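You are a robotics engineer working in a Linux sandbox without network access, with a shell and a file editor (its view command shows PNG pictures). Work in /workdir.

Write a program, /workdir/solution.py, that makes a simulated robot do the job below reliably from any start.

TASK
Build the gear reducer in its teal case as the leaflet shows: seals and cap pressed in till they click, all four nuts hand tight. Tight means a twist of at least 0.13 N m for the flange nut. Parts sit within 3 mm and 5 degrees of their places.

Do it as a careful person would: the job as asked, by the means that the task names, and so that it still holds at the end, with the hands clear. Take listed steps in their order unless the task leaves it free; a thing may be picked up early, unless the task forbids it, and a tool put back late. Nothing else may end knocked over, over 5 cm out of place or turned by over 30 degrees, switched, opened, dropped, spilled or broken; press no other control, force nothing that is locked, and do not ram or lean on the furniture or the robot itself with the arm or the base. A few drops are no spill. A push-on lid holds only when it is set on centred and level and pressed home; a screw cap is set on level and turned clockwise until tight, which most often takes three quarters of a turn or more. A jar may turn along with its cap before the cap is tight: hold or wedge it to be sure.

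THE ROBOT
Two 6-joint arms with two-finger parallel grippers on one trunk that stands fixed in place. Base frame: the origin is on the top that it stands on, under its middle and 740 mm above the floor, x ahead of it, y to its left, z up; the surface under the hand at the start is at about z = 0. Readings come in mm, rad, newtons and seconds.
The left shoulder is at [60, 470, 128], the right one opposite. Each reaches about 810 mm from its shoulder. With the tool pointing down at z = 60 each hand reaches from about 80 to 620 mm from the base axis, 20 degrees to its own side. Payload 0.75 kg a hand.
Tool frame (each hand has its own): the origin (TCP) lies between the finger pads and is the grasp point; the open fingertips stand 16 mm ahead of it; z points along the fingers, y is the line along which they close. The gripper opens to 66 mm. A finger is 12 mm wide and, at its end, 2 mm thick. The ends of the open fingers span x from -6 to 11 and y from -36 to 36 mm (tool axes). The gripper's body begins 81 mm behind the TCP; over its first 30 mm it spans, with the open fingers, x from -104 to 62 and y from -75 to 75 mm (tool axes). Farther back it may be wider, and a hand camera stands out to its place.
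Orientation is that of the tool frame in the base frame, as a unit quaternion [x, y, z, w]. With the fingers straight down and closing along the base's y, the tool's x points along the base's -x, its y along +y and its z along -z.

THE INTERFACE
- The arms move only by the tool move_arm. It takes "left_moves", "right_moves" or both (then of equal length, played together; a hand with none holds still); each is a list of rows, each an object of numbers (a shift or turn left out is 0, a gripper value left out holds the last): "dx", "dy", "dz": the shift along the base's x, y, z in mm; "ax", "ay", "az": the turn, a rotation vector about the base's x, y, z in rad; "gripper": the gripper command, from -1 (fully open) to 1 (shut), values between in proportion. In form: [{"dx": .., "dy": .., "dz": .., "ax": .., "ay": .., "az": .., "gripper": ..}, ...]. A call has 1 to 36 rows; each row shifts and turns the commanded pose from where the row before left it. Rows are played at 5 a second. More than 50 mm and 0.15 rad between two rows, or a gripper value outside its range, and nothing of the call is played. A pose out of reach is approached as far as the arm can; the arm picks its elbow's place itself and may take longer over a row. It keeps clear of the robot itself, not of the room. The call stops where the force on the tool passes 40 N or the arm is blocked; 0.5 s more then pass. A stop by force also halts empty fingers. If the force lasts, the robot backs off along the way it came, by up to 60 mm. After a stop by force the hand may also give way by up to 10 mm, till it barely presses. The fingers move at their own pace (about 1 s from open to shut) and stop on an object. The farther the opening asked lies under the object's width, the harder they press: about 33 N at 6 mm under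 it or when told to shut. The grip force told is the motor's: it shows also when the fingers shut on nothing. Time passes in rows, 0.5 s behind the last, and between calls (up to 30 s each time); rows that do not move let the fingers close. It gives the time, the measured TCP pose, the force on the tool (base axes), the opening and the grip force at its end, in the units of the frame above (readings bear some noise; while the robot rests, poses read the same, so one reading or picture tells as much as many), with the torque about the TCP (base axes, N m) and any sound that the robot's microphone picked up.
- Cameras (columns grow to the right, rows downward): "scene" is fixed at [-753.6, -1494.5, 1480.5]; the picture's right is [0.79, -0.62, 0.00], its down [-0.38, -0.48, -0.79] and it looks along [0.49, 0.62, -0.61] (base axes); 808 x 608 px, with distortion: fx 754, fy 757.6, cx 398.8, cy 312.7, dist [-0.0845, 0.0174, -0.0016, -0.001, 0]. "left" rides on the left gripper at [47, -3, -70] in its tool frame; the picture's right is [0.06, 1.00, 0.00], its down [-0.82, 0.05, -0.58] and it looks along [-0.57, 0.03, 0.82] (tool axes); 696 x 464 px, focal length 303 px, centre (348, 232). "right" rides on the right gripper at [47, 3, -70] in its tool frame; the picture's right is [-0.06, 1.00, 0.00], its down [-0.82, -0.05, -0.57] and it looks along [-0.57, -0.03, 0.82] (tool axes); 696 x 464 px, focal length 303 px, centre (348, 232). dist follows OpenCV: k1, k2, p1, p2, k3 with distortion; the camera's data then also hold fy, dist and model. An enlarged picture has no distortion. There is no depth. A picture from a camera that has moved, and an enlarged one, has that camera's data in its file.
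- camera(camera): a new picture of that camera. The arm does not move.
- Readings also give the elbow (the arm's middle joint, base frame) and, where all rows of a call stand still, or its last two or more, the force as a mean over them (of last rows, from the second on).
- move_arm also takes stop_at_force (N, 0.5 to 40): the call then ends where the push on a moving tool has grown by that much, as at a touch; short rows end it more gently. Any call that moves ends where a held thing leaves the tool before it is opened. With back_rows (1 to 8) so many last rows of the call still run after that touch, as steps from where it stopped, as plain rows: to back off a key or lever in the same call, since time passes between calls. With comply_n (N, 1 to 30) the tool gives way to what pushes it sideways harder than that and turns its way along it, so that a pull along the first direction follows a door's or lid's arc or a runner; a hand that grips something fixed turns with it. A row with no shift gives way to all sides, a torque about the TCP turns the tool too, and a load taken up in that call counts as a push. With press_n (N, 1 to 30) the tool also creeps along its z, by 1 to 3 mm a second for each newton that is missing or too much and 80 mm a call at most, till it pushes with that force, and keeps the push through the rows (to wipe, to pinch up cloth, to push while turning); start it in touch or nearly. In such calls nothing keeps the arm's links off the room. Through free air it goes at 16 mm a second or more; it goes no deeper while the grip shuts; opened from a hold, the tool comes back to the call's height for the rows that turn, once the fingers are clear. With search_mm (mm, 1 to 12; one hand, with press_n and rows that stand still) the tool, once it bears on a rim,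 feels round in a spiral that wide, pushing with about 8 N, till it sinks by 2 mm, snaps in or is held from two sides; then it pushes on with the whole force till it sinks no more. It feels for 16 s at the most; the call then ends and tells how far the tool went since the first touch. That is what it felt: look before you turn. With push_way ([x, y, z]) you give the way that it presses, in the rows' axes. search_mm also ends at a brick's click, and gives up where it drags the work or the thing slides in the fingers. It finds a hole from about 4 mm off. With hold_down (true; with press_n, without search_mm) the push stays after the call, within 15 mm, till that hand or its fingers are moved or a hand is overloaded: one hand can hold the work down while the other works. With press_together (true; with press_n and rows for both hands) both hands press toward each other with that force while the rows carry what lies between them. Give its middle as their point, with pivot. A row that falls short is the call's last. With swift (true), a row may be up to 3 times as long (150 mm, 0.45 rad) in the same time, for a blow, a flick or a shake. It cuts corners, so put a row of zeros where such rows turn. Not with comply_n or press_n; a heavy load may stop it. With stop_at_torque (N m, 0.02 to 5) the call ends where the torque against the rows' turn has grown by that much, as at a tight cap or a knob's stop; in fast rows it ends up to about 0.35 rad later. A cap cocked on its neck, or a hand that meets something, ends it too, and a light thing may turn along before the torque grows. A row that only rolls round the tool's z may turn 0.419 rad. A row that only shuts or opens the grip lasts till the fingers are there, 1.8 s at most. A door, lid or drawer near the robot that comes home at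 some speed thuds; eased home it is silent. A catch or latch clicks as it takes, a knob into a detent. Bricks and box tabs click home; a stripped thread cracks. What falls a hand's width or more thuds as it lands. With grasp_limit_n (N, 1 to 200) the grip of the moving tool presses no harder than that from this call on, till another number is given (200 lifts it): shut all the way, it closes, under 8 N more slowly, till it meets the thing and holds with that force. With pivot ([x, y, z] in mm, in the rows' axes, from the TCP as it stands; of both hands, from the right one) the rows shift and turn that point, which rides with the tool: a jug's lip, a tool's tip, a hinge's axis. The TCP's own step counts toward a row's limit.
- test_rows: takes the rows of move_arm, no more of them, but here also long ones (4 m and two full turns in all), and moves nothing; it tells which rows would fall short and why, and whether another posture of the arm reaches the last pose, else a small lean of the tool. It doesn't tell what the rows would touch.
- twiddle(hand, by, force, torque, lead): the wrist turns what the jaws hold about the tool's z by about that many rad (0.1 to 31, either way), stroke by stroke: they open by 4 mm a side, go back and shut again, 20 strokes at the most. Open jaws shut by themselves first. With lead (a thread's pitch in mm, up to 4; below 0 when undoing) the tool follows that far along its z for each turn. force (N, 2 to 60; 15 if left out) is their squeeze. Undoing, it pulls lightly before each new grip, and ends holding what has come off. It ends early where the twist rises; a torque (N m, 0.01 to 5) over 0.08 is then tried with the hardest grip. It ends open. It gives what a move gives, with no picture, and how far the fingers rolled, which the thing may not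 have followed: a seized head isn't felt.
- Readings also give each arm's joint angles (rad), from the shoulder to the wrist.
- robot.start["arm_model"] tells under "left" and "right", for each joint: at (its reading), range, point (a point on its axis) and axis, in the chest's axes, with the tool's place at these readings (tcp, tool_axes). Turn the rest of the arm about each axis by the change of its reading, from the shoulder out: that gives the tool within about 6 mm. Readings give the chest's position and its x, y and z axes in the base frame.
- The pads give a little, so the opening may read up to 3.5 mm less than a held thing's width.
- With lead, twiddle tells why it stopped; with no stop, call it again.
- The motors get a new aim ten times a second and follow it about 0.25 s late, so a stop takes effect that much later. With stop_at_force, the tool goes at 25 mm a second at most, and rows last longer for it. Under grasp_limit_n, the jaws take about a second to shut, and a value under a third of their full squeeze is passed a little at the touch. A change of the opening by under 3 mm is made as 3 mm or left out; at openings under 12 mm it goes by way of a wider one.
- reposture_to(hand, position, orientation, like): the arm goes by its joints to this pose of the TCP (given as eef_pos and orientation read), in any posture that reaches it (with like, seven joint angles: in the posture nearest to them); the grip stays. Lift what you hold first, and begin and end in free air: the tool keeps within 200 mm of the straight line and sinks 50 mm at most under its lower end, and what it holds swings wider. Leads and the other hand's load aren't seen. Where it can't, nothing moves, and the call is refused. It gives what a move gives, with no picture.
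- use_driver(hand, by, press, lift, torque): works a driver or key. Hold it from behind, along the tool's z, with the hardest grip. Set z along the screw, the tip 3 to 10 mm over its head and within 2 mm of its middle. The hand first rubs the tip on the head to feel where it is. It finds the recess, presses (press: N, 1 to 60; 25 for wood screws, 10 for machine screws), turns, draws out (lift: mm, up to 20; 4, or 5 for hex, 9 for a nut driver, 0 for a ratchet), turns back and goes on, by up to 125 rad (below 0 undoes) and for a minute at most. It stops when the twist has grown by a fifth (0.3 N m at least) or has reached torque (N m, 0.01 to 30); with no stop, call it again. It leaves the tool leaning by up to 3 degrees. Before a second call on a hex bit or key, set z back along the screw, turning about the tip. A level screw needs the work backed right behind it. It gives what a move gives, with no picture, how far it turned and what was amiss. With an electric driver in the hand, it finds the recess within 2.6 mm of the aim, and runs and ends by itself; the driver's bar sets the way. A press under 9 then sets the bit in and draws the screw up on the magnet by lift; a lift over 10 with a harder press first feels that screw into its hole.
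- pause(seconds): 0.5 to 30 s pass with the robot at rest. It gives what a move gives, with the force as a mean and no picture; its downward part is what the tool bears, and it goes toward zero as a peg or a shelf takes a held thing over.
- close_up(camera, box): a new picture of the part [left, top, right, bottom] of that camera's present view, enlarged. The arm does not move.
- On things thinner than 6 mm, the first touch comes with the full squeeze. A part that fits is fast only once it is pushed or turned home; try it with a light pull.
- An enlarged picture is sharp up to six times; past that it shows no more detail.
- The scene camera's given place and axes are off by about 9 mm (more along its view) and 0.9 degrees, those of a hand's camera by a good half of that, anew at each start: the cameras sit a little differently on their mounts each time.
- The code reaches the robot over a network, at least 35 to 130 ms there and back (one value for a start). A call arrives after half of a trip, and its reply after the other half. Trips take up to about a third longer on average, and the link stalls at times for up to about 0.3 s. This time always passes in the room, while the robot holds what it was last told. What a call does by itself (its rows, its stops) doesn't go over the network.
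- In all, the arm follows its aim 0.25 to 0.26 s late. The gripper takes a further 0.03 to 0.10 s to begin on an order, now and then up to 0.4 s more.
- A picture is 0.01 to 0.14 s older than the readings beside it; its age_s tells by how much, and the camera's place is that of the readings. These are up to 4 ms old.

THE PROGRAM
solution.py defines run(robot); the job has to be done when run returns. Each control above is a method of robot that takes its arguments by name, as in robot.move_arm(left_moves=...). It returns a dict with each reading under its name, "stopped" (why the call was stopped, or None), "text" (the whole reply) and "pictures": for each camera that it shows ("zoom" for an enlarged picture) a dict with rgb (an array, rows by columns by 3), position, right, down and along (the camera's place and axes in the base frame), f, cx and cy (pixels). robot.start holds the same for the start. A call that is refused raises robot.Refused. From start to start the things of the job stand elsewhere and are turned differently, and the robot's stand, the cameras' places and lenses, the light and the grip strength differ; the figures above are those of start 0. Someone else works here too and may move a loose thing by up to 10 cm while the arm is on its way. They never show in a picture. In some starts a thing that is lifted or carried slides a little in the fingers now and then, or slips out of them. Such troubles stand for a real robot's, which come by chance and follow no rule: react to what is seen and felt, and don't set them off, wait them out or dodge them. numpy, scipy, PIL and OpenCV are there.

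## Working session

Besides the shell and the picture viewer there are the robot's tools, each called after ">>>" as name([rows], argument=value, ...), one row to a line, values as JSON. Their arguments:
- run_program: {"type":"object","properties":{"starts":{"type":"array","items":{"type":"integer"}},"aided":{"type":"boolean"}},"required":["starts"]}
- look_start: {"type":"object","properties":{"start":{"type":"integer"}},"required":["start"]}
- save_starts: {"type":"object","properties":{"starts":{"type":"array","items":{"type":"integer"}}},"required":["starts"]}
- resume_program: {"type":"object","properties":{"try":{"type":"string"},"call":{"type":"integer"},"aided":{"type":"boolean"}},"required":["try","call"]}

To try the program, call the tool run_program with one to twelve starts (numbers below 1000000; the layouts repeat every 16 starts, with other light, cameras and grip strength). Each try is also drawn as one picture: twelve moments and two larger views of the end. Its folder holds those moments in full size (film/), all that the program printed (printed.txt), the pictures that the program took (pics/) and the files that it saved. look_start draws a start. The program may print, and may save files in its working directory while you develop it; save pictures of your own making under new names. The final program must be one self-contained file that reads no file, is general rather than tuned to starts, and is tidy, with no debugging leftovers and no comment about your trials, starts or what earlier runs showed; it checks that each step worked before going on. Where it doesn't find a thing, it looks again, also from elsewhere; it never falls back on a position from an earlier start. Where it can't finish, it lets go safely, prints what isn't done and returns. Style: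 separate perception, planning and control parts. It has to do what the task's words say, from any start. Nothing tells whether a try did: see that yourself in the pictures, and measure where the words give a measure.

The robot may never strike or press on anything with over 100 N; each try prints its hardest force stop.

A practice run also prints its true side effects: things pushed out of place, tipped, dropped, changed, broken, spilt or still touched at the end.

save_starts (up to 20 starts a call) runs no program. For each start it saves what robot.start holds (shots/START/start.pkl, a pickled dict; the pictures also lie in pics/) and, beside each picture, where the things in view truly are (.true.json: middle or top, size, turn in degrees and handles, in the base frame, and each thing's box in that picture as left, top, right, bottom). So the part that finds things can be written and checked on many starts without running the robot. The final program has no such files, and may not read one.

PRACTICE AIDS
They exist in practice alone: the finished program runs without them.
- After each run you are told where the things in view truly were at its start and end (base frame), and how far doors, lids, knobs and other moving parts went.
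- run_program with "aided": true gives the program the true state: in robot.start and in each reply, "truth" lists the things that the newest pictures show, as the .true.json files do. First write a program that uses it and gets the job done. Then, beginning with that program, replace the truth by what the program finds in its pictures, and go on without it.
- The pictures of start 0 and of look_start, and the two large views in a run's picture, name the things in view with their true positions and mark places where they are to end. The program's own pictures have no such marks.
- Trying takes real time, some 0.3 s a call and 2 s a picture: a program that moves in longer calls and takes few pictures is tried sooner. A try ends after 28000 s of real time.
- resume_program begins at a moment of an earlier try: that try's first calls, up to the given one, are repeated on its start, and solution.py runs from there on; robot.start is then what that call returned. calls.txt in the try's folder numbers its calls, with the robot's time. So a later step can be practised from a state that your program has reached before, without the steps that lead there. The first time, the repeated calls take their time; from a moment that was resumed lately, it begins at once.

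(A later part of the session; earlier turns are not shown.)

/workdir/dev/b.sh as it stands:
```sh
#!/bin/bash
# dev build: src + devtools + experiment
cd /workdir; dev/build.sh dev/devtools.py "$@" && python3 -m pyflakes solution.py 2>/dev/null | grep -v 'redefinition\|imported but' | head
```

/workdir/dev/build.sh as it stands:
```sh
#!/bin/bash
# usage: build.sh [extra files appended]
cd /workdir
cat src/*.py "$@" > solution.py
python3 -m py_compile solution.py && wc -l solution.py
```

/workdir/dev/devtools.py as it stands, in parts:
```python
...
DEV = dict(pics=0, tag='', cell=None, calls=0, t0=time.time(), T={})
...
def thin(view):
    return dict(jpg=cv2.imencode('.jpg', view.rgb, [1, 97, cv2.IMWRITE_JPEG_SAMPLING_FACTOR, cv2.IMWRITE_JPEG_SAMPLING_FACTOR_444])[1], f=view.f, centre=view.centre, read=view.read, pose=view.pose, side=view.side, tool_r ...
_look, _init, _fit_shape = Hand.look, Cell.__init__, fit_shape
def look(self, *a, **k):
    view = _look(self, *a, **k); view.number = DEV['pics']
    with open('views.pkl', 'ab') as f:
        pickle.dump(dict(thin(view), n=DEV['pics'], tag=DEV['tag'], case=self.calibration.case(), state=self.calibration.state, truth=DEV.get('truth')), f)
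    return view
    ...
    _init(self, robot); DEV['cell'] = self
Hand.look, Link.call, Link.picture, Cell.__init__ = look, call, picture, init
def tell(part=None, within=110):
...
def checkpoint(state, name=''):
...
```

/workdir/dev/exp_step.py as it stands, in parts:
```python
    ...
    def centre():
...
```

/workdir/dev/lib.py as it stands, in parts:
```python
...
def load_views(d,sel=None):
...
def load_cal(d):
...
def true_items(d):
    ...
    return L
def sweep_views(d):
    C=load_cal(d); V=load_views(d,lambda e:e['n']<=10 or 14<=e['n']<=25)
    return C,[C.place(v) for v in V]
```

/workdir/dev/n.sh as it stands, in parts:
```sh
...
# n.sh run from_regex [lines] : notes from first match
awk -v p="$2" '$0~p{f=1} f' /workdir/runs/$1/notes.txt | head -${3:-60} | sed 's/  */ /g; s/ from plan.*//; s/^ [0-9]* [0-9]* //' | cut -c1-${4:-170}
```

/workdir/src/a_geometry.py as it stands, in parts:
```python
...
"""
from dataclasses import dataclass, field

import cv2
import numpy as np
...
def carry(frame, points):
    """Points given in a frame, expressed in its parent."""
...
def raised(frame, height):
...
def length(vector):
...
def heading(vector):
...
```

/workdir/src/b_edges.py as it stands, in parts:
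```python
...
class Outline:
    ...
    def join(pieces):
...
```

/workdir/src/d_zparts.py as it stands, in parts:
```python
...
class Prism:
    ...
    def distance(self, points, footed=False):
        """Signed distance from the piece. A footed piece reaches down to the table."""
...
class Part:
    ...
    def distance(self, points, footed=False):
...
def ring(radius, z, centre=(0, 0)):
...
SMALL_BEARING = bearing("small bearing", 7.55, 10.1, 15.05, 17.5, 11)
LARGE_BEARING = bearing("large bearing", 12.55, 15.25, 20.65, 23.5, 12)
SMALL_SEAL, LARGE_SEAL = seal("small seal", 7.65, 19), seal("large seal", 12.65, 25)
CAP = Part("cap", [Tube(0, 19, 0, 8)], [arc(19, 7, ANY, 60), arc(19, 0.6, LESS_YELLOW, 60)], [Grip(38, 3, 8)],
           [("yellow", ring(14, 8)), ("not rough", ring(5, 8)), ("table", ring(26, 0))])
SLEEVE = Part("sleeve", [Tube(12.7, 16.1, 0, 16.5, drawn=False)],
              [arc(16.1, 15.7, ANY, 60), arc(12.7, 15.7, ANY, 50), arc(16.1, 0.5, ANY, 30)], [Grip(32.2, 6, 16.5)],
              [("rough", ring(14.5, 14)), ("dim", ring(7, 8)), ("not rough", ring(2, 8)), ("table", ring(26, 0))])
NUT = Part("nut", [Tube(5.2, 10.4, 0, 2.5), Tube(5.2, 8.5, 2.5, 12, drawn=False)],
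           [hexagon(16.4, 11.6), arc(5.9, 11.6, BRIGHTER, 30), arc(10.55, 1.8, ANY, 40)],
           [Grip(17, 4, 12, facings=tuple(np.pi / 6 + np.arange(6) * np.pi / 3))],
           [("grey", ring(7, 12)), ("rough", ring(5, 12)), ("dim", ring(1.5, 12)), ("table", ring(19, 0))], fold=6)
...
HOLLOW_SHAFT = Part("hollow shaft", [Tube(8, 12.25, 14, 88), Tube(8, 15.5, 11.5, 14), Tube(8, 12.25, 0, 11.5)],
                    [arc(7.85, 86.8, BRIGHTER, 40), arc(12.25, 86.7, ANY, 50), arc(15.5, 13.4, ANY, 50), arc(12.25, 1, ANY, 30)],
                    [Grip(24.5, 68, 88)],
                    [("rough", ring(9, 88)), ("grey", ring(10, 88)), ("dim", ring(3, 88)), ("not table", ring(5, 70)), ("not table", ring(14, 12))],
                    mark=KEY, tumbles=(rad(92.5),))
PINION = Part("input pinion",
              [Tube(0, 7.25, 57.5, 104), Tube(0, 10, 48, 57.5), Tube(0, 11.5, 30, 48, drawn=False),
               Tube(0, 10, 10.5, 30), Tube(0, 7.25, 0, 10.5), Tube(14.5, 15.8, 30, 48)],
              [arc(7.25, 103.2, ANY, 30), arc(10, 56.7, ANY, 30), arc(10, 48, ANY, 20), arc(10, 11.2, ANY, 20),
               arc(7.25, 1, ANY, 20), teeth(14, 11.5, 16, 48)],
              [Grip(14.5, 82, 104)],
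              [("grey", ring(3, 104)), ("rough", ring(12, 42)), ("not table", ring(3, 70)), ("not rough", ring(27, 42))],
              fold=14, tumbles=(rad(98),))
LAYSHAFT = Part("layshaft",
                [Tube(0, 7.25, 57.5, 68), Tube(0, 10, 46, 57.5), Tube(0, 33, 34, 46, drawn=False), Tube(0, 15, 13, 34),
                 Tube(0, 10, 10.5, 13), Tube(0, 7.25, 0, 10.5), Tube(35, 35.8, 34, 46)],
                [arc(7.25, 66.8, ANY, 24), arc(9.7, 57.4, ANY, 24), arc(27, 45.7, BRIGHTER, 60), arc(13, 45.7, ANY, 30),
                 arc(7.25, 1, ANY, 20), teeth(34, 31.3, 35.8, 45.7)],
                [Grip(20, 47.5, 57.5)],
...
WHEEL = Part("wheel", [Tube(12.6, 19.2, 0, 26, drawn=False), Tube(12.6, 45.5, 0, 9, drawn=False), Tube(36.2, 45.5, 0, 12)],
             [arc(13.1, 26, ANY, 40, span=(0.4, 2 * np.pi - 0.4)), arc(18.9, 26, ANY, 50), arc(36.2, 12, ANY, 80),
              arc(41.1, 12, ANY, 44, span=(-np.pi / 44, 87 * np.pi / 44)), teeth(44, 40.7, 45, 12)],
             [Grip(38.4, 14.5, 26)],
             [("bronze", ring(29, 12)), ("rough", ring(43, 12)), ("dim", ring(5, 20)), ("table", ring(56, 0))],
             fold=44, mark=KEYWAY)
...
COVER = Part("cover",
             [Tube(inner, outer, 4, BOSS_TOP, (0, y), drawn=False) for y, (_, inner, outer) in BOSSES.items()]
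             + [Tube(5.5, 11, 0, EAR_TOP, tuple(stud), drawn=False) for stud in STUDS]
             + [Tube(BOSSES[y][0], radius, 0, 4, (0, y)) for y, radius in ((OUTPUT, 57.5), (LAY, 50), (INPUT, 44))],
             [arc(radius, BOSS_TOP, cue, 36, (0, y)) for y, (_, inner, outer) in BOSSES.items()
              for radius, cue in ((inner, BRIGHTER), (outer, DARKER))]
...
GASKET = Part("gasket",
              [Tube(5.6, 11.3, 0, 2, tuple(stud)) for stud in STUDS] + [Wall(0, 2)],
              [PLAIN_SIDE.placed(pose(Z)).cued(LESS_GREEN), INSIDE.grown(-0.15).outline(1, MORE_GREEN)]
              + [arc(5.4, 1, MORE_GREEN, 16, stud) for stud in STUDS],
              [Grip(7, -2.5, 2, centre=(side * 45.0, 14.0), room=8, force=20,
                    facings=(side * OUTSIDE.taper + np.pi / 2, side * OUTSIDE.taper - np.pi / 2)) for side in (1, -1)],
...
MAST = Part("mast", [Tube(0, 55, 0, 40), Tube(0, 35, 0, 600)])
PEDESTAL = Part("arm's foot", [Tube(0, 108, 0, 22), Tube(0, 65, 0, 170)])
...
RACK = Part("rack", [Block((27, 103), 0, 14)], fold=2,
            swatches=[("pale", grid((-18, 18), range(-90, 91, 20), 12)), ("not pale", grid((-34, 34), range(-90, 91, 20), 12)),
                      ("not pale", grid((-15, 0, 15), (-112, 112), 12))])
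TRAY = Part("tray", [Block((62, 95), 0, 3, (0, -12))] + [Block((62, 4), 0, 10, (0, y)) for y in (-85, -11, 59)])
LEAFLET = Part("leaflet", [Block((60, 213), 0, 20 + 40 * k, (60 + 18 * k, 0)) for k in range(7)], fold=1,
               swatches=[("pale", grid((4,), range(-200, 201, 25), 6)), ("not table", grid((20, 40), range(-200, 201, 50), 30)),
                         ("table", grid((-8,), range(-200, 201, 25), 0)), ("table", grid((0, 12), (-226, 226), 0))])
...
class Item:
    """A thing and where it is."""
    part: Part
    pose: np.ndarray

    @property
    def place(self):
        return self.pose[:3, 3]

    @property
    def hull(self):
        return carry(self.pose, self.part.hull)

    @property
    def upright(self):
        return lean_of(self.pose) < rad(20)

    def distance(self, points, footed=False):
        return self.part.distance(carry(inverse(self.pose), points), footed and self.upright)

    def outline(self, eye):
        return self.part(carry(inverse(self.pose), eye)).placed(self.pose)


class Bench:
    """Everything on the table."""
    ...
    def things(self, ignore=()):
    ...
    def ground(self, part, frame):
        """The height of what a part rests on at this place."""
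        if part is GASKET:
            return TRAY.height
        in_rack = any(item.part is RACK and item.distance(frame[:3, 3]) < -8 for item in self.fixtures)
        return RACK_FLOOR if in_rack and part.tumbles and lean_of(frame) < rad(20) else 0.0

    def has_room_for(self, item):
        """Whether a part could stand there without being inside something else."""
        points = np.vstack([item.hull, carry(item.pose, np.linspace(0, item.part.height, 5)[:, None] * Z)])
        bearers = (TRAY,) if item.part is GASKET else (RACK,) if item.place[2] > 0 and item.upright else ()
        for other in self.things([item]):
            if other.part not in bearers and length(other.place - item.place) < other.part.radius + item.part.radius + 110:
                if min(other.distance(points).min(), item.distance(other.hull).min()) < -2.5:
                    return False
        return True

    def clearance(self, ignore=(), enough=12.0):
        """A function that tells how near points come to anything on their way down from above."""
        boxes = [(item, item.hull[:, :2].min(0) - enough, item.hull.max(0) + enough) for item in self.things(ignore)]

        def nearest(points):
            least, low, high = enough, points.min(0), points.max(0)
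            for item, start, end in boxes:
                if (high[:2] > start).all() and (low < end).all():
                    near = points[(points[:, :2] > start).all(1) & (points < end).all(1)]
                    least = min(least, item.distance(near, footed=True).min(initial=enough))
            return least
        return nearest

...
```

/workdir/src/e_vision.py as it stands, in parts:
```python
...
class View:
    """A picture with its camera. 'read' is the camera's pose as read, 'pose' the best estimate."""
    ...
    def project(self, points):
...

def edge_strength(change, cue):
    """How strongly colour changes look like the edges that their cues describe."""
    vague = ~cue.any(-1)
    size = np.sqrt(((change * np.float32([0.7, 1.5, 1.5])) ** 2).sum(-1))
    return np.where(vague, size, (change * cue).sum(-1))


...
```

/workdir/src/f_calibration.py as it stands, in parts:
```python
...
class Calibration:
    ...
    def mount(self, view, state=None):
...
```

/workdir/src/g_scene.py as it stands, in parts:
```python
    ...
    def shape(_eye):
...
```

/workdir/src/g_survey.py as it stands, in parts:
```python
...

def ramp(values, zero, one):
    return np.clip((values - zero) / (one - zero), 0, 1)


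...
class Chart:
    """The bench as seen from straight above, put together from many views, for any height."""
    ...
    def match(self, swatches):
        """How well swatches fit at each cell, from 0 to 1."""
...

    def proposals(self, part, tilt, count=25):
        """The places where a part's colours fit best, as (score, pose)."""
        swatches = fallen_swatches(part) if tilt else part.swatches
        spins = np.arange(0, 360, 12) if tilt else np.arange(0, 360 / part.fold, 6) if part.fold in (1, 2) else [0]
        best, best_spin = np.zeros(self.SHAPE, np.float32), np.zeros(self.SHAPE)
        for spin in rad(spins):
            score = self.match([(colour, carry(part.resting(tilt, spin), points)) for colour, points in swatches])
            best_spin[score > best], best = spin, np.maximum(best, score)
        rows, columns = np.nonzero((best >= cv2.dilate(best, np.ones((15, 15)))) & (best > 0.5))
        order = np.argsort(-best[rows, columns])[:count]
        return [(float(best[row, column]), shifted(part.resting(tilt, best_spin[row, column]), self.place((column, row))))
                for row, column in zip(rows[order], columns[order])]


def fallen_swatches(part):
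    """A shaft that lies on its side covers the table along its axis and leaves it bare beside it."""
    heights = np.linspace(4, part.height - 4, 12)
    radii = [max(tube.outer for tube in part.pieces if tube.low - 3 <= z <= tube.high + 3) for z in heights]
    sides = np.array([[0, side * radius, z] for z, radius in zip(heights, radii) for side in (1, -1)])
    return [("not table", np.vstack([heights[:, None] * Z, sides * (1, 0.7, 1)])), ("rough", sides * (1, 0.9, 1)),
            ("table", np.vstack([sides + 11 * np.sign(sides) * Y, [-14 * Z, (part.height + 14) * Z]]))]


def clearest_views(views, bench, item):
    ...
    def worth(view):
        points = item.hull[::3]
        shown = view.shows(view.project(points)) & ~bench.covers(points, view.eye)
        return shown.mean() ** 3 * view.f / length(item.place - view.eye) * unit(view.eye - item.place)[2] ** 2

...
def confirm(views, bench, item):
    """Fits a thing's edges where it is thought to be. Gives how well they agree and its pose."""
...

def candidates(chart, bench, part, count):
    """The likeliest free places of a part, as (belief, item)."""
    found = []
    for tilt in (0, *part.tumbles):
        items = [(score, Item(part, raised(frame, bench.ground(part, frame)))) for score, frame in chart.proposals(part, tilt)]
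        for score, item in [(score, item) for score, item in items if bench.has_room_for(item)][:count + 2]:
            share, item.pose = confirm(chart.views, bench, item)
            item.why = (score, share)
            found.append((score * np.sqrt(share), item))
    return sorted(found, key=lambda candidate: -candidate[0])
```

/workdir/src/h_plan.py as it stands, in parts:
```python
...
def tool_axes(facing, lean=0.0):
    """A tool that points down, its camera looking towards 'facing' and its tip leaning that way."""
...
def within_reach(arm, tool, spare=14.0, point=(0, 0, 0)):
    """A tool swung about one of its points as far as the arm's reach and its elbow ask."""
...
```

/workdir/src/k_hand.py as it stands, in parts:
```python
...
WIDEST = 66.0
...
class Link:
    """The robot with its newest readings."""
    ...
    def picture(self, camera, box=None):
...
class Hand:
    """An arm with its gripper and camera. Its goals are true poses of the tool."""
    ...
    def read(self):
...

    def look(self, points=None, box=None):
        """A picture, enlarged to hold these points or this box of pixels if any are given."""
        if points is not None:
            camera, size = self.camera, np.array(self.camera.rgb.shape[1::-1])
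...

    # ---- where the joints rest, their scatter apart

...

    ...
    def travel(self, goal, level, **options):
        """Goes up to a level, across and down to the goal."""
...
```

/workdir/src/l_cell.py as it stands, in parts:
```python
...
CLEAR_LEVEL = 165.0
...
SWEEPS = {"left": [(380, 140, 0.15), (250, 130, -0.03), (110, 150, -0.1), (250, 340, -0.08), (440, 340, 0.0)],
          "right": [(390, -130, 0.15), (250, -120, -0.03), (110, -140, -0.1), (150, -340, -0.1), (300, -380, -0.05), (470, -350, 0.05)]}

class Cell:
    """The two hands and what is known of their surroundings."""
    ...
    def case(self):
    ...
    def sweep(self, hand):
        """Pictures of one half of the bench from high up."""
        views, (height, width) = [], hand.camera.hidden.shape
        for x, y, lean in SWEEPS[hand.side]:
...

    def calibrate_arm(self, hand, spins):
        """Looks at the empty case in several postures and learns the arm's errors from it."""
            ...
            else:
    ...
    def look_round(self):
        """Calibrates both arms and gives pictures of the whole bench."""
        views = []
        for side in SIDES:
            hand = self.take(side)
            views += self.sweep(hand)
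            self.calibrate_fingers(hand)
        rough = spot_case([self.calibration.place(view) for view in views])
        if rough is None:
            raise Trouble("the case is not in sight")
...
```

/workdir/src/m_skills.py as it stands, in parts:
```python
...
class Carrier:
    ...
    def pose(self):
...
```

View /workdir/pics/a.png

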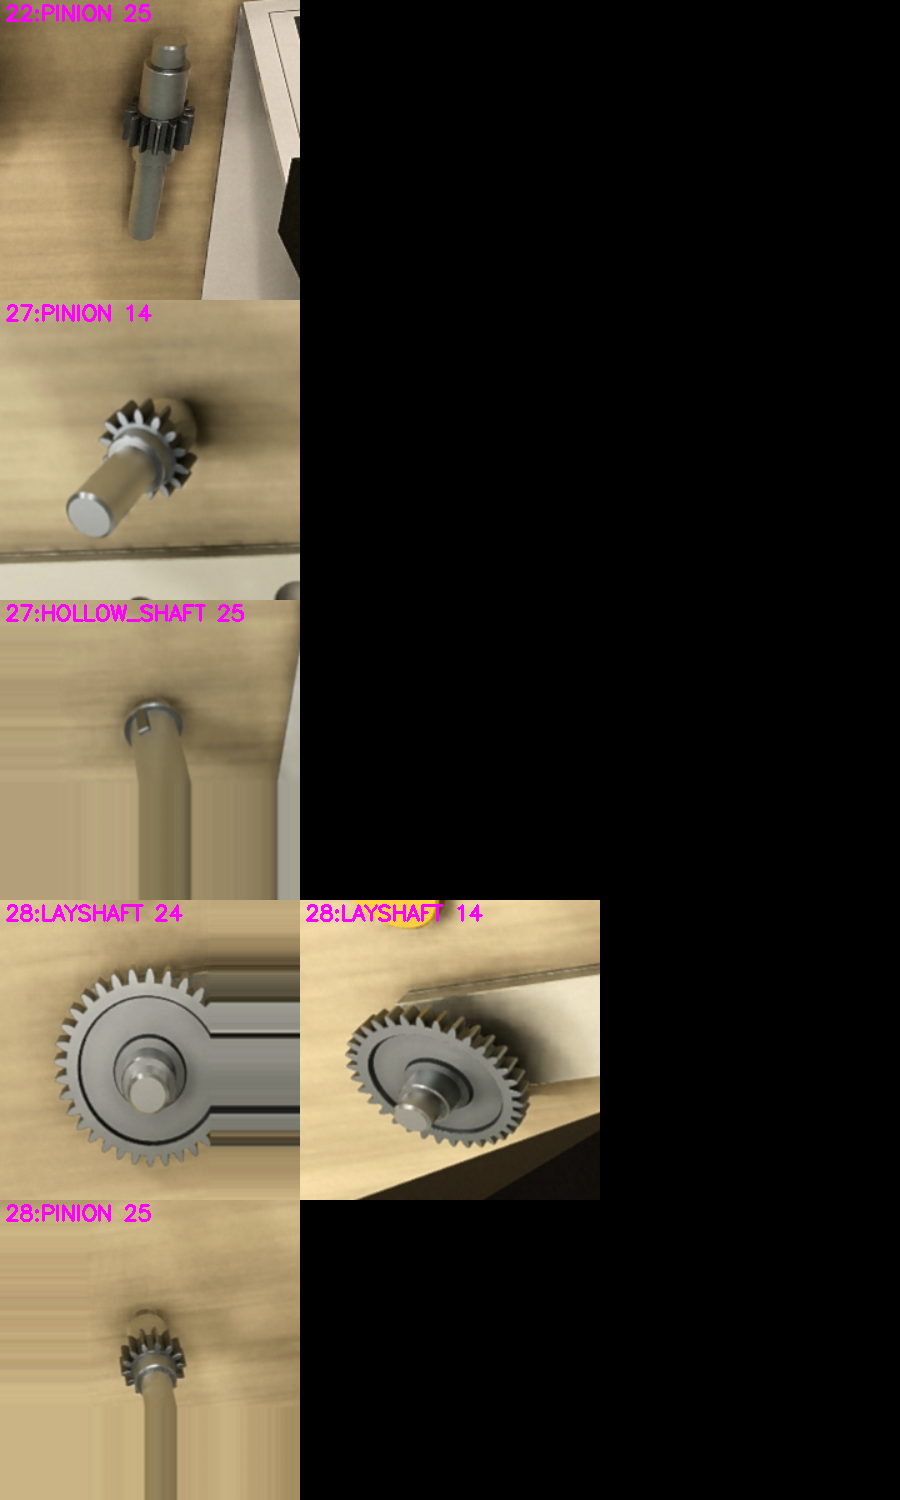

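```bash
cd /workdir; python - <<'E'
exec(open('/workdir/dev/lib.py').read())
C,V=sweep_views('028_start27')
for v in V[:4]: print(v.f,v.centre,v.rgb.shape,v.read[:3].round(3).tolist())
a,b=V[0].rgb,V[1].rgb
cv2.imwrite('/workdir/pics/a.png',np.vstack([np.hstack([V[k].rgb,V[k+1].rgb])[...,::-1] for k in (10,20)]))
E
```

```text
605.4 [696. 464.] (464, 696, 3) [[-0.058, 0.729, 0.683, 325.0], [0.998, 0.041, 0.041, 135.1], [0.002, 0.684, -0.73, 348.7]]
605.4 [  0. 464.] (464, 696, 3) [[-0.058, 0.729, 0.683, 325.0], [0.998, 0.041, 0.041, 135.1], [0.002, 0.684, -0.73, 348.7]]
605.4 [696. 464.] (464, 696, 3) [[-0.057, 0.832, 0.551, 203.5], [0.998, 0.048, 0.031, 130.0], [-0.001, 0.552, -0.834, 362.0]]
605.4 [  0. 464.] (464, 696, 3) [[-0.057, 0.832, 0.551, 203.5], [0.998, 0.048, 0.031, 130.0], [-0.001, 0.552, -0.834, 362.0]]
```

View /workdir/pics/a.png

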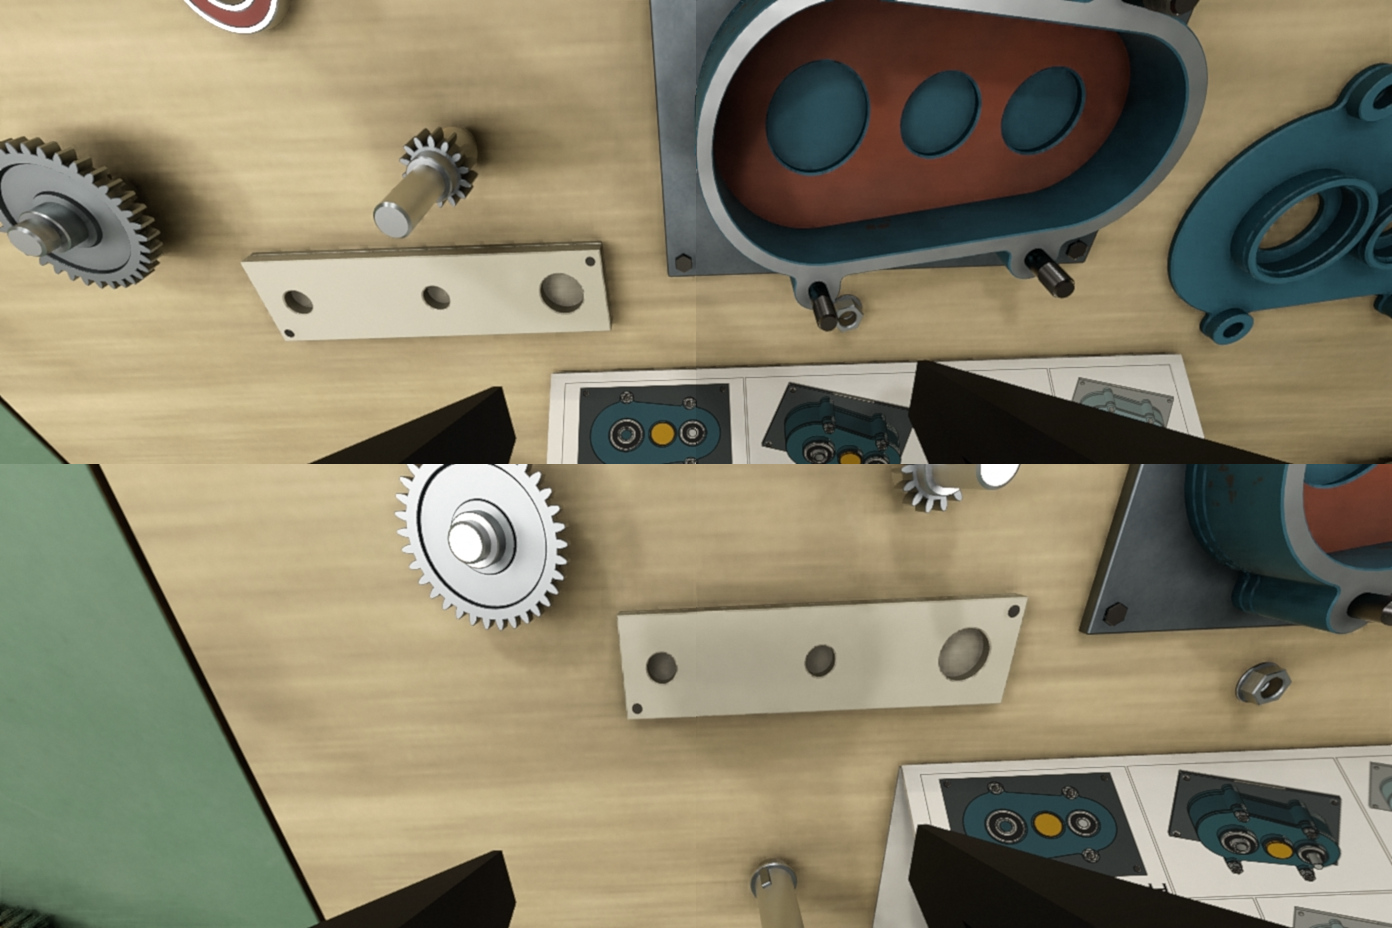

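```bash
cd /workdir; python - <<'E'
p='src/k_hand.py'; s=open(p).read()
a=s.index('    def look(self'); b=s.index('    # ---- where the joints rest')
s=s[:a]+'''    def _view(self, picture):
        return self.calibration.place(View(picture, self.side, self.read, self.opening))

    def look(self, points=None):
        """A picture, enlarged to hold these points if any are given."""
        if points is None:
            return self._view(self.link.picture(self.side))
        camera, size = self.camera, np.array(self.camera.rgb.shape[1::-1])
        camera.pose = self.tool @ self.calibration.mount(camera)
        pixels = np.clip(camera.project(points), 0, size)
        half = size / 2 * np.clip((np.ptp(pixels, axis=0) / size).max(), 1 / 6, 1)
        middle = np.clip((pixels.min(0) + pixels.max(0)) / 2, half, size - half)
        return self._view(self.link.picture(self.side, [int(edge) for edge in np.r_[middle - half, middle + half]]))

    def look_wide(self):
        """All that lies under and ahead of the hand, enlarged twice."""
        height, width = self.camera.rgb.shape[:2]
        return self._view(side_by_side(*(self.link.picture(self.side, [left, 0, left + width // 2, height // 2])
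                                         for left in (0, width // 2))))

'''+s[b:]
open(p,'w').write(s)
p='src/e_vision.py'; s=open(p).read()
s=s.replace('''def edge_strength(''','''def side_by_side(left, right):
    """Two neighbouring enlargements as one picture of even exposure."""
    gain = np.median((left["rgb"][:, -1] + 1.0) / (right["rgb"][:, 0] + 1.0), axis=0)
    return dict(left, rgb=np.hstack([left["rgb"], np.clip(right["rgb"] * gain, 0, 255).astype(np.uint8)]))


def edge_strength(''')
open(p,'w').write(s)
p='src/l_cell.py'; s=open(p).read()
a=s.index('        views, (height, width) = []'); b=s.index('    def calibrate_arm')
s=s[:a]+'''        views = []
        for x, y, lean in SWEEPS[hand.side]:
            hand.travel(within_reach(hand.arm, pose([x, y, 290], tool_axes(0, lean))), CLEAR_LEVEL, opening=WIDEST)
            views.append(hand.look_wide())
        return views

'''+s[b:]
s=s.replace('''"right": [(390, -130, 0.15), (250, -120, -0.03), (110, -140, -0.1), (150, -340, -0.1), (300, -380, -0.05), (470, -350, 0.05)]}''','''"right": [(390, -130, 0.15), (250, -120, -0.03), (110, -140, -0.1), (150, -340, -0.1), (280, -400, -0.05),
                    (380, -290, 0.0), (440, -420, 0.0), (540, -330, 0.15)]}''')
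open(p,'w').write(s)
p='dev/lib.py'; s=open(p).read()
a=s.index('def sweep_views')
s=s[:a]+'''def sweep_views(d):
    C=load_cal(d)
    if d.startswith('028'):
        T=load_views(d,lambda e:e['n']<=10 or 14<=e['n']<=25); V=[]
        for a,b in zip(T[::2],T[1::2]):
            R=a.read; v=View(side_by_side(dict(rgb=a.rgb,f=a.f,cx=a.centre[0],cy=a.centre[1],position=R[:3,3],right=R[:3,0],down=R[:3,1],along=R[:3,2]),dict(rgb=b.rgb)),a.side,a.tool_read,a.opening); v.e=a.e; V.append(v)
    else: V=load_views(d,lambda e:e['tag']=='round' and e['f']>500 and len(e['jpg'])>0 and e.get('wide'))
    return C,[C.place(v) for v in V]
'''
open(p,'w').write(s)
p='dev/devtools.py'; s=open(p).read()
s=s.replace("_look, _init, _fit_shape = Hand.look,","_look, _init, _fit_shape = Hand._view,").replace("Hand.look, Link.call","Hand._view, Link.call")
s=s.replace("dict(thin(view), n=DEV['pics'],","dict(thin(view), wide=view.rgb.shape[1] > 1000, n=DEV['pics'],")
open(p,'w').write(s)
E
cat > dev/t_dbg.py <<'E'
exec(open('/workdir/dev/lib.py').read())
for a in sys.argv[1:]:
    s,pn=a.split(':'); d=s if '_' in s else '028_start'+s; C,V=sweep_views(d); I=true_items(d); B=Bench(C.case(),[],[]); ch=Chart(V)
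    p=globals()[pn]; it=[i for i in I if i.part is p][0]; tilt=p.tumbles[0] if it.t['tilt']>10 else 0
    P=ch.proposals(p,tilt,300)
    for k,(sc,F) in enumerate(P):
        if length(carry(F,p.height/2*Z)[:2]-it.place[:2])<25:
            cell=((F[:2,3]-ch.CORNER)/2).round().astype(int); G=pose([0,0,F[2,3]],F[:3,:3])
            print(a,'rank',k,round(sc,2),F[:3,3],np.degrees(heading(F[:3,2])),[(c,round(float(ch.match([(c,carry(G,pts))])[cell[1],cell[0]]),2)) for c,pts in (fallen_swatches(p) if tilt else p.swatches)],confirm(V,B,Item(p,F))[0])
    print([(round(sc,2),*F[:2,3].astype(int).tolist()) for sc,F in P[:12]])
E
python dev/t_dbg.py 22:PINION 27:PINION 28:LAYSHAFT
```

```text
22:PINION rank 12 0.71 [ 532.   -262.     22.19] 0.0 [('not table', 0.88), ('rough', 0.41), ('table', 0.99)] 0.694300518134715
22:PINION rank 144 0.59 [ 626.   -264.     22.19] 180.0 [('not table', 0.63), ('rough', 0.34), ('table', 0.97)] 0.36792452830188677
[(0.74, 434, -616), (0.73, 258, -614), (0.73, 648, -614), (0.73, 316, -616), (0.73, 394, -616), (0.73, 358, -616), (0.73, 340, -616), (0.72, 88, -616), (0.72, 300, -616), (0.72, 548, -616), (0.71, 220, -616), (0.71, 184, -604)]
27:PINION rank 105 0.62 [ 422. -250.    0.] 0.0 [('grey', 0.7), ('rough', 0.61), ('not table', 0.36), ('not rough', 0.98)] 0.8267326732673267
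[(0.87, 452, -420), (0.85, 420, -420), (0.85, 598, -36), (0.84, 578, -120), (0.82, 356, 12), (0.82, 544, 70), (0.81, 600, -12), (0.8, 544, 40), (0.79, 588, -74), (0.79, 546, -60), (0.78, 438, -102), (0.78, 262, -126)]
28:LAYSHAFT rank 0 0.91 [ 504. -368.    0.] 0.0 [('grey', 1.0), ('rough', 0.81), ('table', 0.95)] 0.7675864794495071
[(0.91, 504, -368), (0.62, 570, 158), (0.61, 570, 104), (0.61, 610, 182), (0.6, 30, 2), (0.6, 608, -528), (0.6, 608, -526), (0.6, 652, 328), (0.59, 572, -210), (0.59, 572, 52), (0.58, 608, 490), (0.58, 610, 488)]
```

```bash
cd /workdir; python - <<'E'
p='src/g_survey.py'; s=open(p).read()
s=s.replace("def proposals(self, part, tilt, count=25):","def proposals(self, part, tilt):").replace("np.argsort(-best[rows, columns])[:count]","np.argsort(-best[rows, columns])")
s=s.replace('''    return [("not table", np.vstack([heights[:, None] * Z, sides * (1, 0.7, 1)])), ("rough", sides * (1, 0.9, 1)),
            ("table", np.vstack([sides + 11 * np.sign(sides) * Y, [-14 * Z, (part.height + 14) * Z]]))]''','''    return [("not table", np.vstack([heights[:, None] * Z, sides * (1, 0.7, 1)])), ("rough", sides * (1, 0.9, 1)),
            ("not rough", np.array([-14 * Z, (part.height + 14) * Z])), ("table", sides[::2] + 12 * Y), ("table", sides[1::2] - 12 * Y)]''')
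a=s.index('def candidates(')
s=s[:a]+'''def find(chart, bench, part):
    """The likeliest free place of a part, or None. Its colours propose places and its edges confirm one."""
    best, best_belief = None, DOUBTFUL
    for tilt in (0, *part.tumbles):
        items = ((score, Item(part, raised(frame, bench.ground(part, frame)))) for score, frame in chart.proposals(part, tilt))
        for score, item in islice(((score, item) for score, item in items if bench.has_room_for(item)), 14):
            if best_belief > min(CERTAIN, np.sqrt(score)):
                break
            share, item.pose = confirm(chart.views, bench, item)
            item.why = (score, share)
            if np.sqrt(score) * share > best_belief:
                best, best_belief = item, np.sqrt(score) * share
    return best
'''
s=s.replace('''def ramp(''','''DOUBTFUL, CERTAIN = 0.2, 0.7


def ramp(''')
open(p,'w').write(s)
p='src/a_geometry.py'; s=open(p).read()
s=s.replace("from dataclasses import dataclass, field\n","from dataclasses import dataclass\nfrom itertools import islice\n")
open(p,'w').write(s)
p='src/d_zparts.py'; s=open(p).read()
s=s.replace('''[("grey", ring(3, 104)), ("rough", ring(12, 42)), ("not table", ring(3, 70)), ("not rough", ring(27, 42))]''','''[("grey", ring(3, 104)), ("not grey", ring(22, 104)), ("rough", ring(13, 48)), ("grey", ring(12, 48)),
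               ("not rough", ring(27, 42))]''')
open(p,'w').write(s)
E
cat > dev/t_surv.py <<'E'
exec(open('/workdir/dev/lib.py').read())
COUNT={LARGE_BEARING:2,SMALL_BEARING:4,NUT:4}
ORDER=[COVER,GASKET,WHEEL,CAP,LARGE_BEARING,SMALL_BEARING,LARGE_SEAL,SMALL_SEAL,LAYSHAFT,HOLLOW_SHAFT,PINION,SLEEVE,NUT]
for s in sys.argv[1:]:
    d=s if '_' in s else '028_start'+s; C,V=sweep_views(d); I=true_items(d); t0=time.time(); ch=Chart(V); o=[]
    B=Bench(C.case(),[],[Item(MAST, pose([-10, 0, 0])), Item(PEDESTAL, pose([60, 470, 0])), Item(PEDESTAL, pose([60, -470, 0]))])
    for p in (RACK,LEAFLET):
        sc,F=ch.proposals(p,0)[0]; B.fixtures.append(Item(p,F))
    for p in ORDER:
        for k in range(COUNT.get(p,1)):
            it=find(ch,B,p)
            if it is None: o.append('NO '+p.name); continue
            c=carry(it.pose,p.height/2*Z)[:2]; near=min(I,key=lambda i:length(i.place[:2]-c)); e=length(near.place[:2]-c)
            if not(near.part is p and e<22) and not(p is NUT and it.why[1]>.6) or it.why[1]<.6 or not it.upright:
                o.append('%s %s%.2f/%.2f%s'%(p.name,'' if it.upright else 'T',*it.why,'*%d'%e if near.part is p and e<25 else '(%s)'%(near.part.name[:7] if e<25 else '%d,%d'%(*c,))))
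            B.loose.append(it)
            if p is GASKET: B.fixtures.append(Item(TRAY,raised(it.pose,-10)))
    for p in ORDER:
        it=find(ch,B,p)
        if it and np.sqrt(it.why[0])*it.why[1]>.35: o.append('extra %s %.2f/%.2f %s'%(p.name,*it.why,it.place[:2].round()))
    print(s,round(time.time()-t0),'; '.join(o))
E
(python dev/t_surv.py 16 17 18 19 20 21 > /tmp/a.txt &  python dev/t_surv.py 22 23 24 26 27 28 > /tmp/b.txt; wait); cat /tmp/a.txt /tmp/b.txt
```

```text
16 61 extra cover 0.56/0.50 [688. 499.]; extra gasket 1.00/0.65 [303. 355.]; extra wheel 0.91/0.66 [257.  91.]; extra large bearing 1.00/0.95 [  51. -234.]; extra small bearing 0.99/0.92 [ 472. -430.]; extra large seal 0.98/0.90 [ 327. -340.]; extra small seal 0.97/0.86 [231.  -7.]; extra hollow shaft 0.93/0.90 [ 383. -248.]; extra sleeve 0.95/0.81 [312. 197.]; extra nut 0.97/0.77 [164. 133.]
17 54 gasket 1.00/0.55*4; extra gasket 1.00/0.55 [308. 354.]; extra large bearing 0.96/0.96 [ 198. -419.]; extra small bearing 1.00/0.94 [ 226. -325.]; extra large seal 0.93/0.92 [ 423. -314.]; extra small seal 0.98/0.91 [ 305. -255.]; extra hollow shaft 0.94/0.83 [ 274. -433.]; extra sleeve 0.91/0.63 [240. -54.]; extra nut 0.98/0.90 [115.   1.]
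18 71 input pinion 0.93/0.49*0; extra cover 0.56/0.67 [738. 394.]; extra gasket 1.00/0.64 [258. 355.]; extra wheel 0.86/0.73 [167.  93.]; extra large bearing 0.95/0.97 [ 182. -401.]; extra small bearing 0.99/0.95 [ 229. -288.]; extra large seal 0.97/0.87 [ 391. -365.]; extra small seal 1.00/0.80 [  65. -223.]; extra hollow shaft 0.86/0.83 [ 357. -198.]; extra sleeve 0.84/0.77 [475.  47.]; extra nut 0.98/0.79 [ 182. -109.]
19 73 gasket 1.00/0.50*3; layshaft T0.88/0.62*2; extra gasket 1.00/0.50 [302. 357.]; extra wheel 0.86/0.66 [170.  72.]; extra large bearing 0.99/0.83 [  46. -288.]; extra small bearing 0.99/0.93 [ 328. -431.]; extra large seal 0.96/0.96 [ 410. -447.]; extra small seal 0.98/0.91 [ 286. -205.]; extra hollow shaft 0.94/0.81 [ 312. -119.]; extra sleeve 0.96/0.81 [ 405. -179.]; extra nut 0.96/0.93 [ 451. -235.]
20 56 gasket 1.00/0.58*5; extra cover 0.99/0.79 [480. 264.]; extra gasket 1.00/0.58 [310. 357.]; extra wheel 0.91/0.65 [313. 140.]; extra large bearing 1.00/0.91 [ 119. -258.]; extra small bearing 0.99/0.86 [ 419. -271.]; extra large seal 0.98/0.95 [ 344. -278.]; extra small seal 0.99/0.89 [ 221. -298.]; extra hollow shaft 0.89/0.83 [528.  92.]; extra sleeve 0.75/0.85 [517.  37.]; extra nut 0.98/0.73 [154. 185.]
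21 60 gasket 1.00/0.55*5; extra gasket 1.00/0.55 [254. 411.]; extra wheel 0.89/0.60 [ 93. 251.]; extra large bearing 1.00/0.94 [  80. -291.]; extra small bearing 1.00/0.91 [ 377. -256.]; extra large seal 0.98/0.90 [ 194. -352.]; extra small seal 0.99/0.92 [ 304. -232.]; extra hollow shaft 0.95/0.88 [ 183. -174.]; extra sleeve 0.96/0.69 [254. 172.]; extra nut 0.97/0.80 [201.  13.]
22 59 gasket 1.00/0.53*2; input pinion T0.81/0.69*5; extra cover 0.56/0.50 [704. 521.]; extra gasket 1.00/0.53 [256. 358.]; extra wheel 0.95/0.69 [136. 161.]; extra large bearing 0.99/0.97 [ 226. -234.]; extra small bearing 0.99/0.96 [ 261. -302.]; extra large seal 0.95/0.93 [ 322. -216.]; extra small seal 0.93/0.91 [167. -90.]; extra hollow shaft 0.93/0.80 [465. -68.]; extra sleeve 0.93/0.76 [232. -84.]; extra nut 0.97/0.78 [173.  76.]
23 60 extra cover 0.99/0.81 [473. 264.]; extra gasket 1.00/0.69 [304. 357.]; extra large bearing 0.99/0.96 [ 337. -257.]; extra small bearing 1.00/0.93 [  61. -292.]; extra large seal 0.93/0.89 [ 556. -457.]; extra small seal 0.99/0.93 [ 256. -277.]; extra hollow shaft 0.94/0.80 [278. -53.]; extra sleeve 0.81/0.75 [517.  59.]; extra nut 0.97/0.77 [ 146. -218.]
24 52 gasket 1.00/0.57*2; extra gasket 1.00/0.57 [303. 355.]; extra wheel 0.95/0.62 [259. 149.]; extra large bearing 0.99/0.92 [ 325. -402.]; extra small bearing 1.00/0.91 [  93. -326.]; extra large seal 0.94/0.94 [ 328. -215.]; extra small seal 0.97/0.91 [265.  26.]; extra hollow shaft 0.88/0.92 [ 409. -466.]; extra sleeve 0.93/0.69 [228. -47.]; extra nut 0.97/0.80 [ 167. -149.]
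26 74 cover 0.57/1.00(724,450); hollow shaft 0.87/0.43(small b); extra cover 0.57/1.00 [725. 451.]; extra gasket 1.00/0.61 [252. 406.]; extra wheel 0.99/0.77 [125. 206.]; extra large bearing 0.98/0.96 [ 375. -295.]; extra small bearing 0.99/0.94 [ 301. -361.]; extra large seal 0.99/0.94 [  88. -291.]; extra small seal 0.98/0.89 [ 172. -160.]; extra hollow shaft 0.87/0.43 [  78. -105.]; extra sleeve 0.95/0.83 [273. 249.]; extra nut 0.98/0.71 [ 141. -103.]
27 77 hollow shaft 0.65/0.43(442,281); extra gasket 1.00/0.63 [298. 358.]; extra wheel 0.96/0.76 [265. 167.]; extra large bearing 0.98/0.95 [ 343. -326.]; extra small bearing 1.00/0.99 [  91. -254.]; extra large seal 0.99/0.92 [ 165. -294.]; extra small seal 0.99/0.86 [ 121. -112.]; extra sleeve 0.95/0.71 [102.  12.]; extra nut 0.95/0.79 [227. -72.]
28 71 gasket 1.00/0.55*2; NO layshaft; extra gasket 1.00/0.55 [307. 357.]; extra wheel 0.94/0.66 [320. 174.]; extra large bearing 0.99/1.00 [ 166. -319.]; extra small bearing 0.99/0.97 [ 236. -462.]; extra large seal 0.98/0.95 [ 349. -411.]; extra small seal 0.99/0.97 [ 276. -370.]; extra hollow shaft 0.82/0.87 [ 520. -157.]; extra sleeve 0.94/0.73 [135.  48.]; extra nut 0.96/0.83 [ 223. -175.]
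```

```bash
cd /workdir; python - <<'E'
p='src/d_zparts.py'; s=open(p).read()
a=s.index('    def has_room_for'); b=s.index('    def clearance(self')
s=s[:a]+'''    def has_room_for(self, item):
        """Whether a part's place is not taken by something else."""
        bearers = (TRAY,) if item.part is GASKET else (RACK,) if item.place[2] > 0 and item.upright else ()
        own = item.footprint
        others = [other.footprint for other in self.things([item]) if other.part not in bearers]
        return all(cv2.intersectConvexConvex(own, other)[0] < 0.3 * min(cv2.contourArea(own), cv2.contourArea(other))
                   for other in others)

'''+s[b:]
s=s.replace("item.distance(frame[:3, 3]) < -8 for","item.distance(frame[:3, 3], footed=True) < -8 for")
s=s.replace('''    @property
    def upright(self):''','''    @property
    def footprint(self):
        return cv2.convexHull(self.hull[:, :2].astype(np.float32))

    @property
    def upright(self):''')
open(p,'w').write(s)
p='src/g_survey.py'; s=open(p).read()
s=s.replace("return shown.mean() ** 3 * view.f","return (shown.mean() > 0.6) * shown.mean() ** 3 * view.f")
open(p,'w').write(s)
E
cat > dev/exp6.py <<'E'

def run(robot):
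    cell=Cell(robot); DEV['tag']='round'; cell.look_round()
    pickle.dump((cell.calibration.state,cell.calibration.covariance,cell.calibration.rough_case),open('cal.pkl','wb'))
    pickle.dump(DEV['T'],open('truth.pkl','wb'))
    checkpoint((cell,None,0),0)
E
dev/b.sh dev/exp6.py
(python dev/t_surv.py 16 17 18 19 20 21 > /tmp/a.txt &  python dev/t_surv.py 22 23 24 26 27 28 > /tmp/b.txt; wait); cat /tmp/a.txt /tmp/b.txt
```

```text
2003 solution.py
16 46 
17 40 gasket 1.00/0.55*4; extra hollow shaft 0.69/0.45 [ 102. -539.]; extra input pinion 0.67/0.45 [ 105. -536.]; extra sleeve 0.73/0.43 [  97. -590.]; extra nut 0.62/0.51 [638. 260.]
18 57 input pinion 0.93/0.49*0; extra hollow shaft 0.75/0.51 [585. 479.]; extra sleeve 0.60/0.45 [586. 458.]
19 58 gasket 1.00/0.50*3; layshaft T0.88/0.62*2; extra sleeve 0.59/0.48 [101. 593.]
20 44 gasket 1.00/0.58*5
21 43 gasket 1.00/0.55*5; extra hollow shaft 0.67/0.51 [32. 30.]; extra sleeve 0.70/0.50 [21. 49.]
22 44 gasket 1.00/0.53*2; input pinion T0.81/0.69*5; extra input pinion 0.71/0.42 [599. 458.]; extra sleeve 0.66/0.44 [  84. -610.]
23 46 extra hollow shaft 0.72/0.43 [ 408. -626.]; extra sleeve 0.63/0.50 [  59. -611.]
24 41 gasket 1.00/0.57*2
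26 56 extra hollow shaft 0.69/0.61 [587. 519.]
27 56 hollow shaft T0.78/0.35(597,-625); extra small seal 0.66/0.44 [ 16. 371.]
28 47 gasket 1.00/0.55*2; extra sleeve 0.70/0.46 [ 651. -328.]; extra nut 0.63/0.45 [643. 205.]
```

```bash
cd /workdir; grep -c "gripped" runs/0*/notes.txt | grep -v ":0"; grep -n "left the tool" runs/*/notes.txt | cut -c1-260; grep -h "in hand" runs/020_start*/notes.txt | awk '{print}' | sed 's/  */ /g; s/ from plan.*//' | python3 -c "
import sys,re
for l in sys.stdin:
    v=[float(x) for x in re.findall(r'-?\d+\.\d*',l.split('[')[1])]
    if max(map(abs,v[:3]))>2.5 or max(map(abs,v[3:]))>4: print(l.strip())
"; cat runs/020_start0/printed.txt | head; ls runs/020_start0
```

```text
runs/012_start0/notes.txt:3
runs/018_start0/notes.txt:4
runs/018_start11/notes.txt:4
runs/018_start2/notes.txt:4
runs/018_start9/notes.txt:3
runs/020_start0/notes.txt:4
runs/020_start7/notes.txt:5
runs/020_start9/notes.txt:15
runs/021_start9/notes.txt:2
runs/022_start9/notes.txt:1
runs/023_start9/notes.txt:1
runs/024_start9/notes.txt:1
runs/018_start9/notes.txt:77: 238  182 c140 p52   >> move_arm stopped in row 6 (right hand): the held thing left the tool; the commanded pose is now the measured one stops so far: 1, the hardest at 40 N | stopped in row 6 (right hand): the held thing left the 
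runs/020_start0/notes.txt:81: 117  182 c152 p58   >> move_arm stopped in row 5 (right hand): the held thing left the tool; the commanded pose is now the measured one stopped in row 5 (right hand): the held thing left the tool; the commanded pose is now the mea
81 123 c107 p44 in hand 0.8 107 [ 0.5 0.29 3.1 -0.02 2.79 -0.01]
77 120 c104 p44 in hand 0.72 94 [ 0.95 0.01 0.11 -0.01 8.41 0.01]
157 243 c195 p77 in hand 0.44 111 [ 1.24 -0.31 -1.99 0.48 7.43 -0.67]
255 331 c248 p93 in hand 0.54 53 [ 3.12 -0.14 3.37 0.09 -15.8 0.12]
failed at 3
cal.pkl
calls.txt
ck_113.pkl
ck_140.pkl
ck_57.pkl
ck_85.pkl
film
film.png
fits.pkl
notes.txt
pics
printed.txt
replies.txt
solution.py
views.pkl
```

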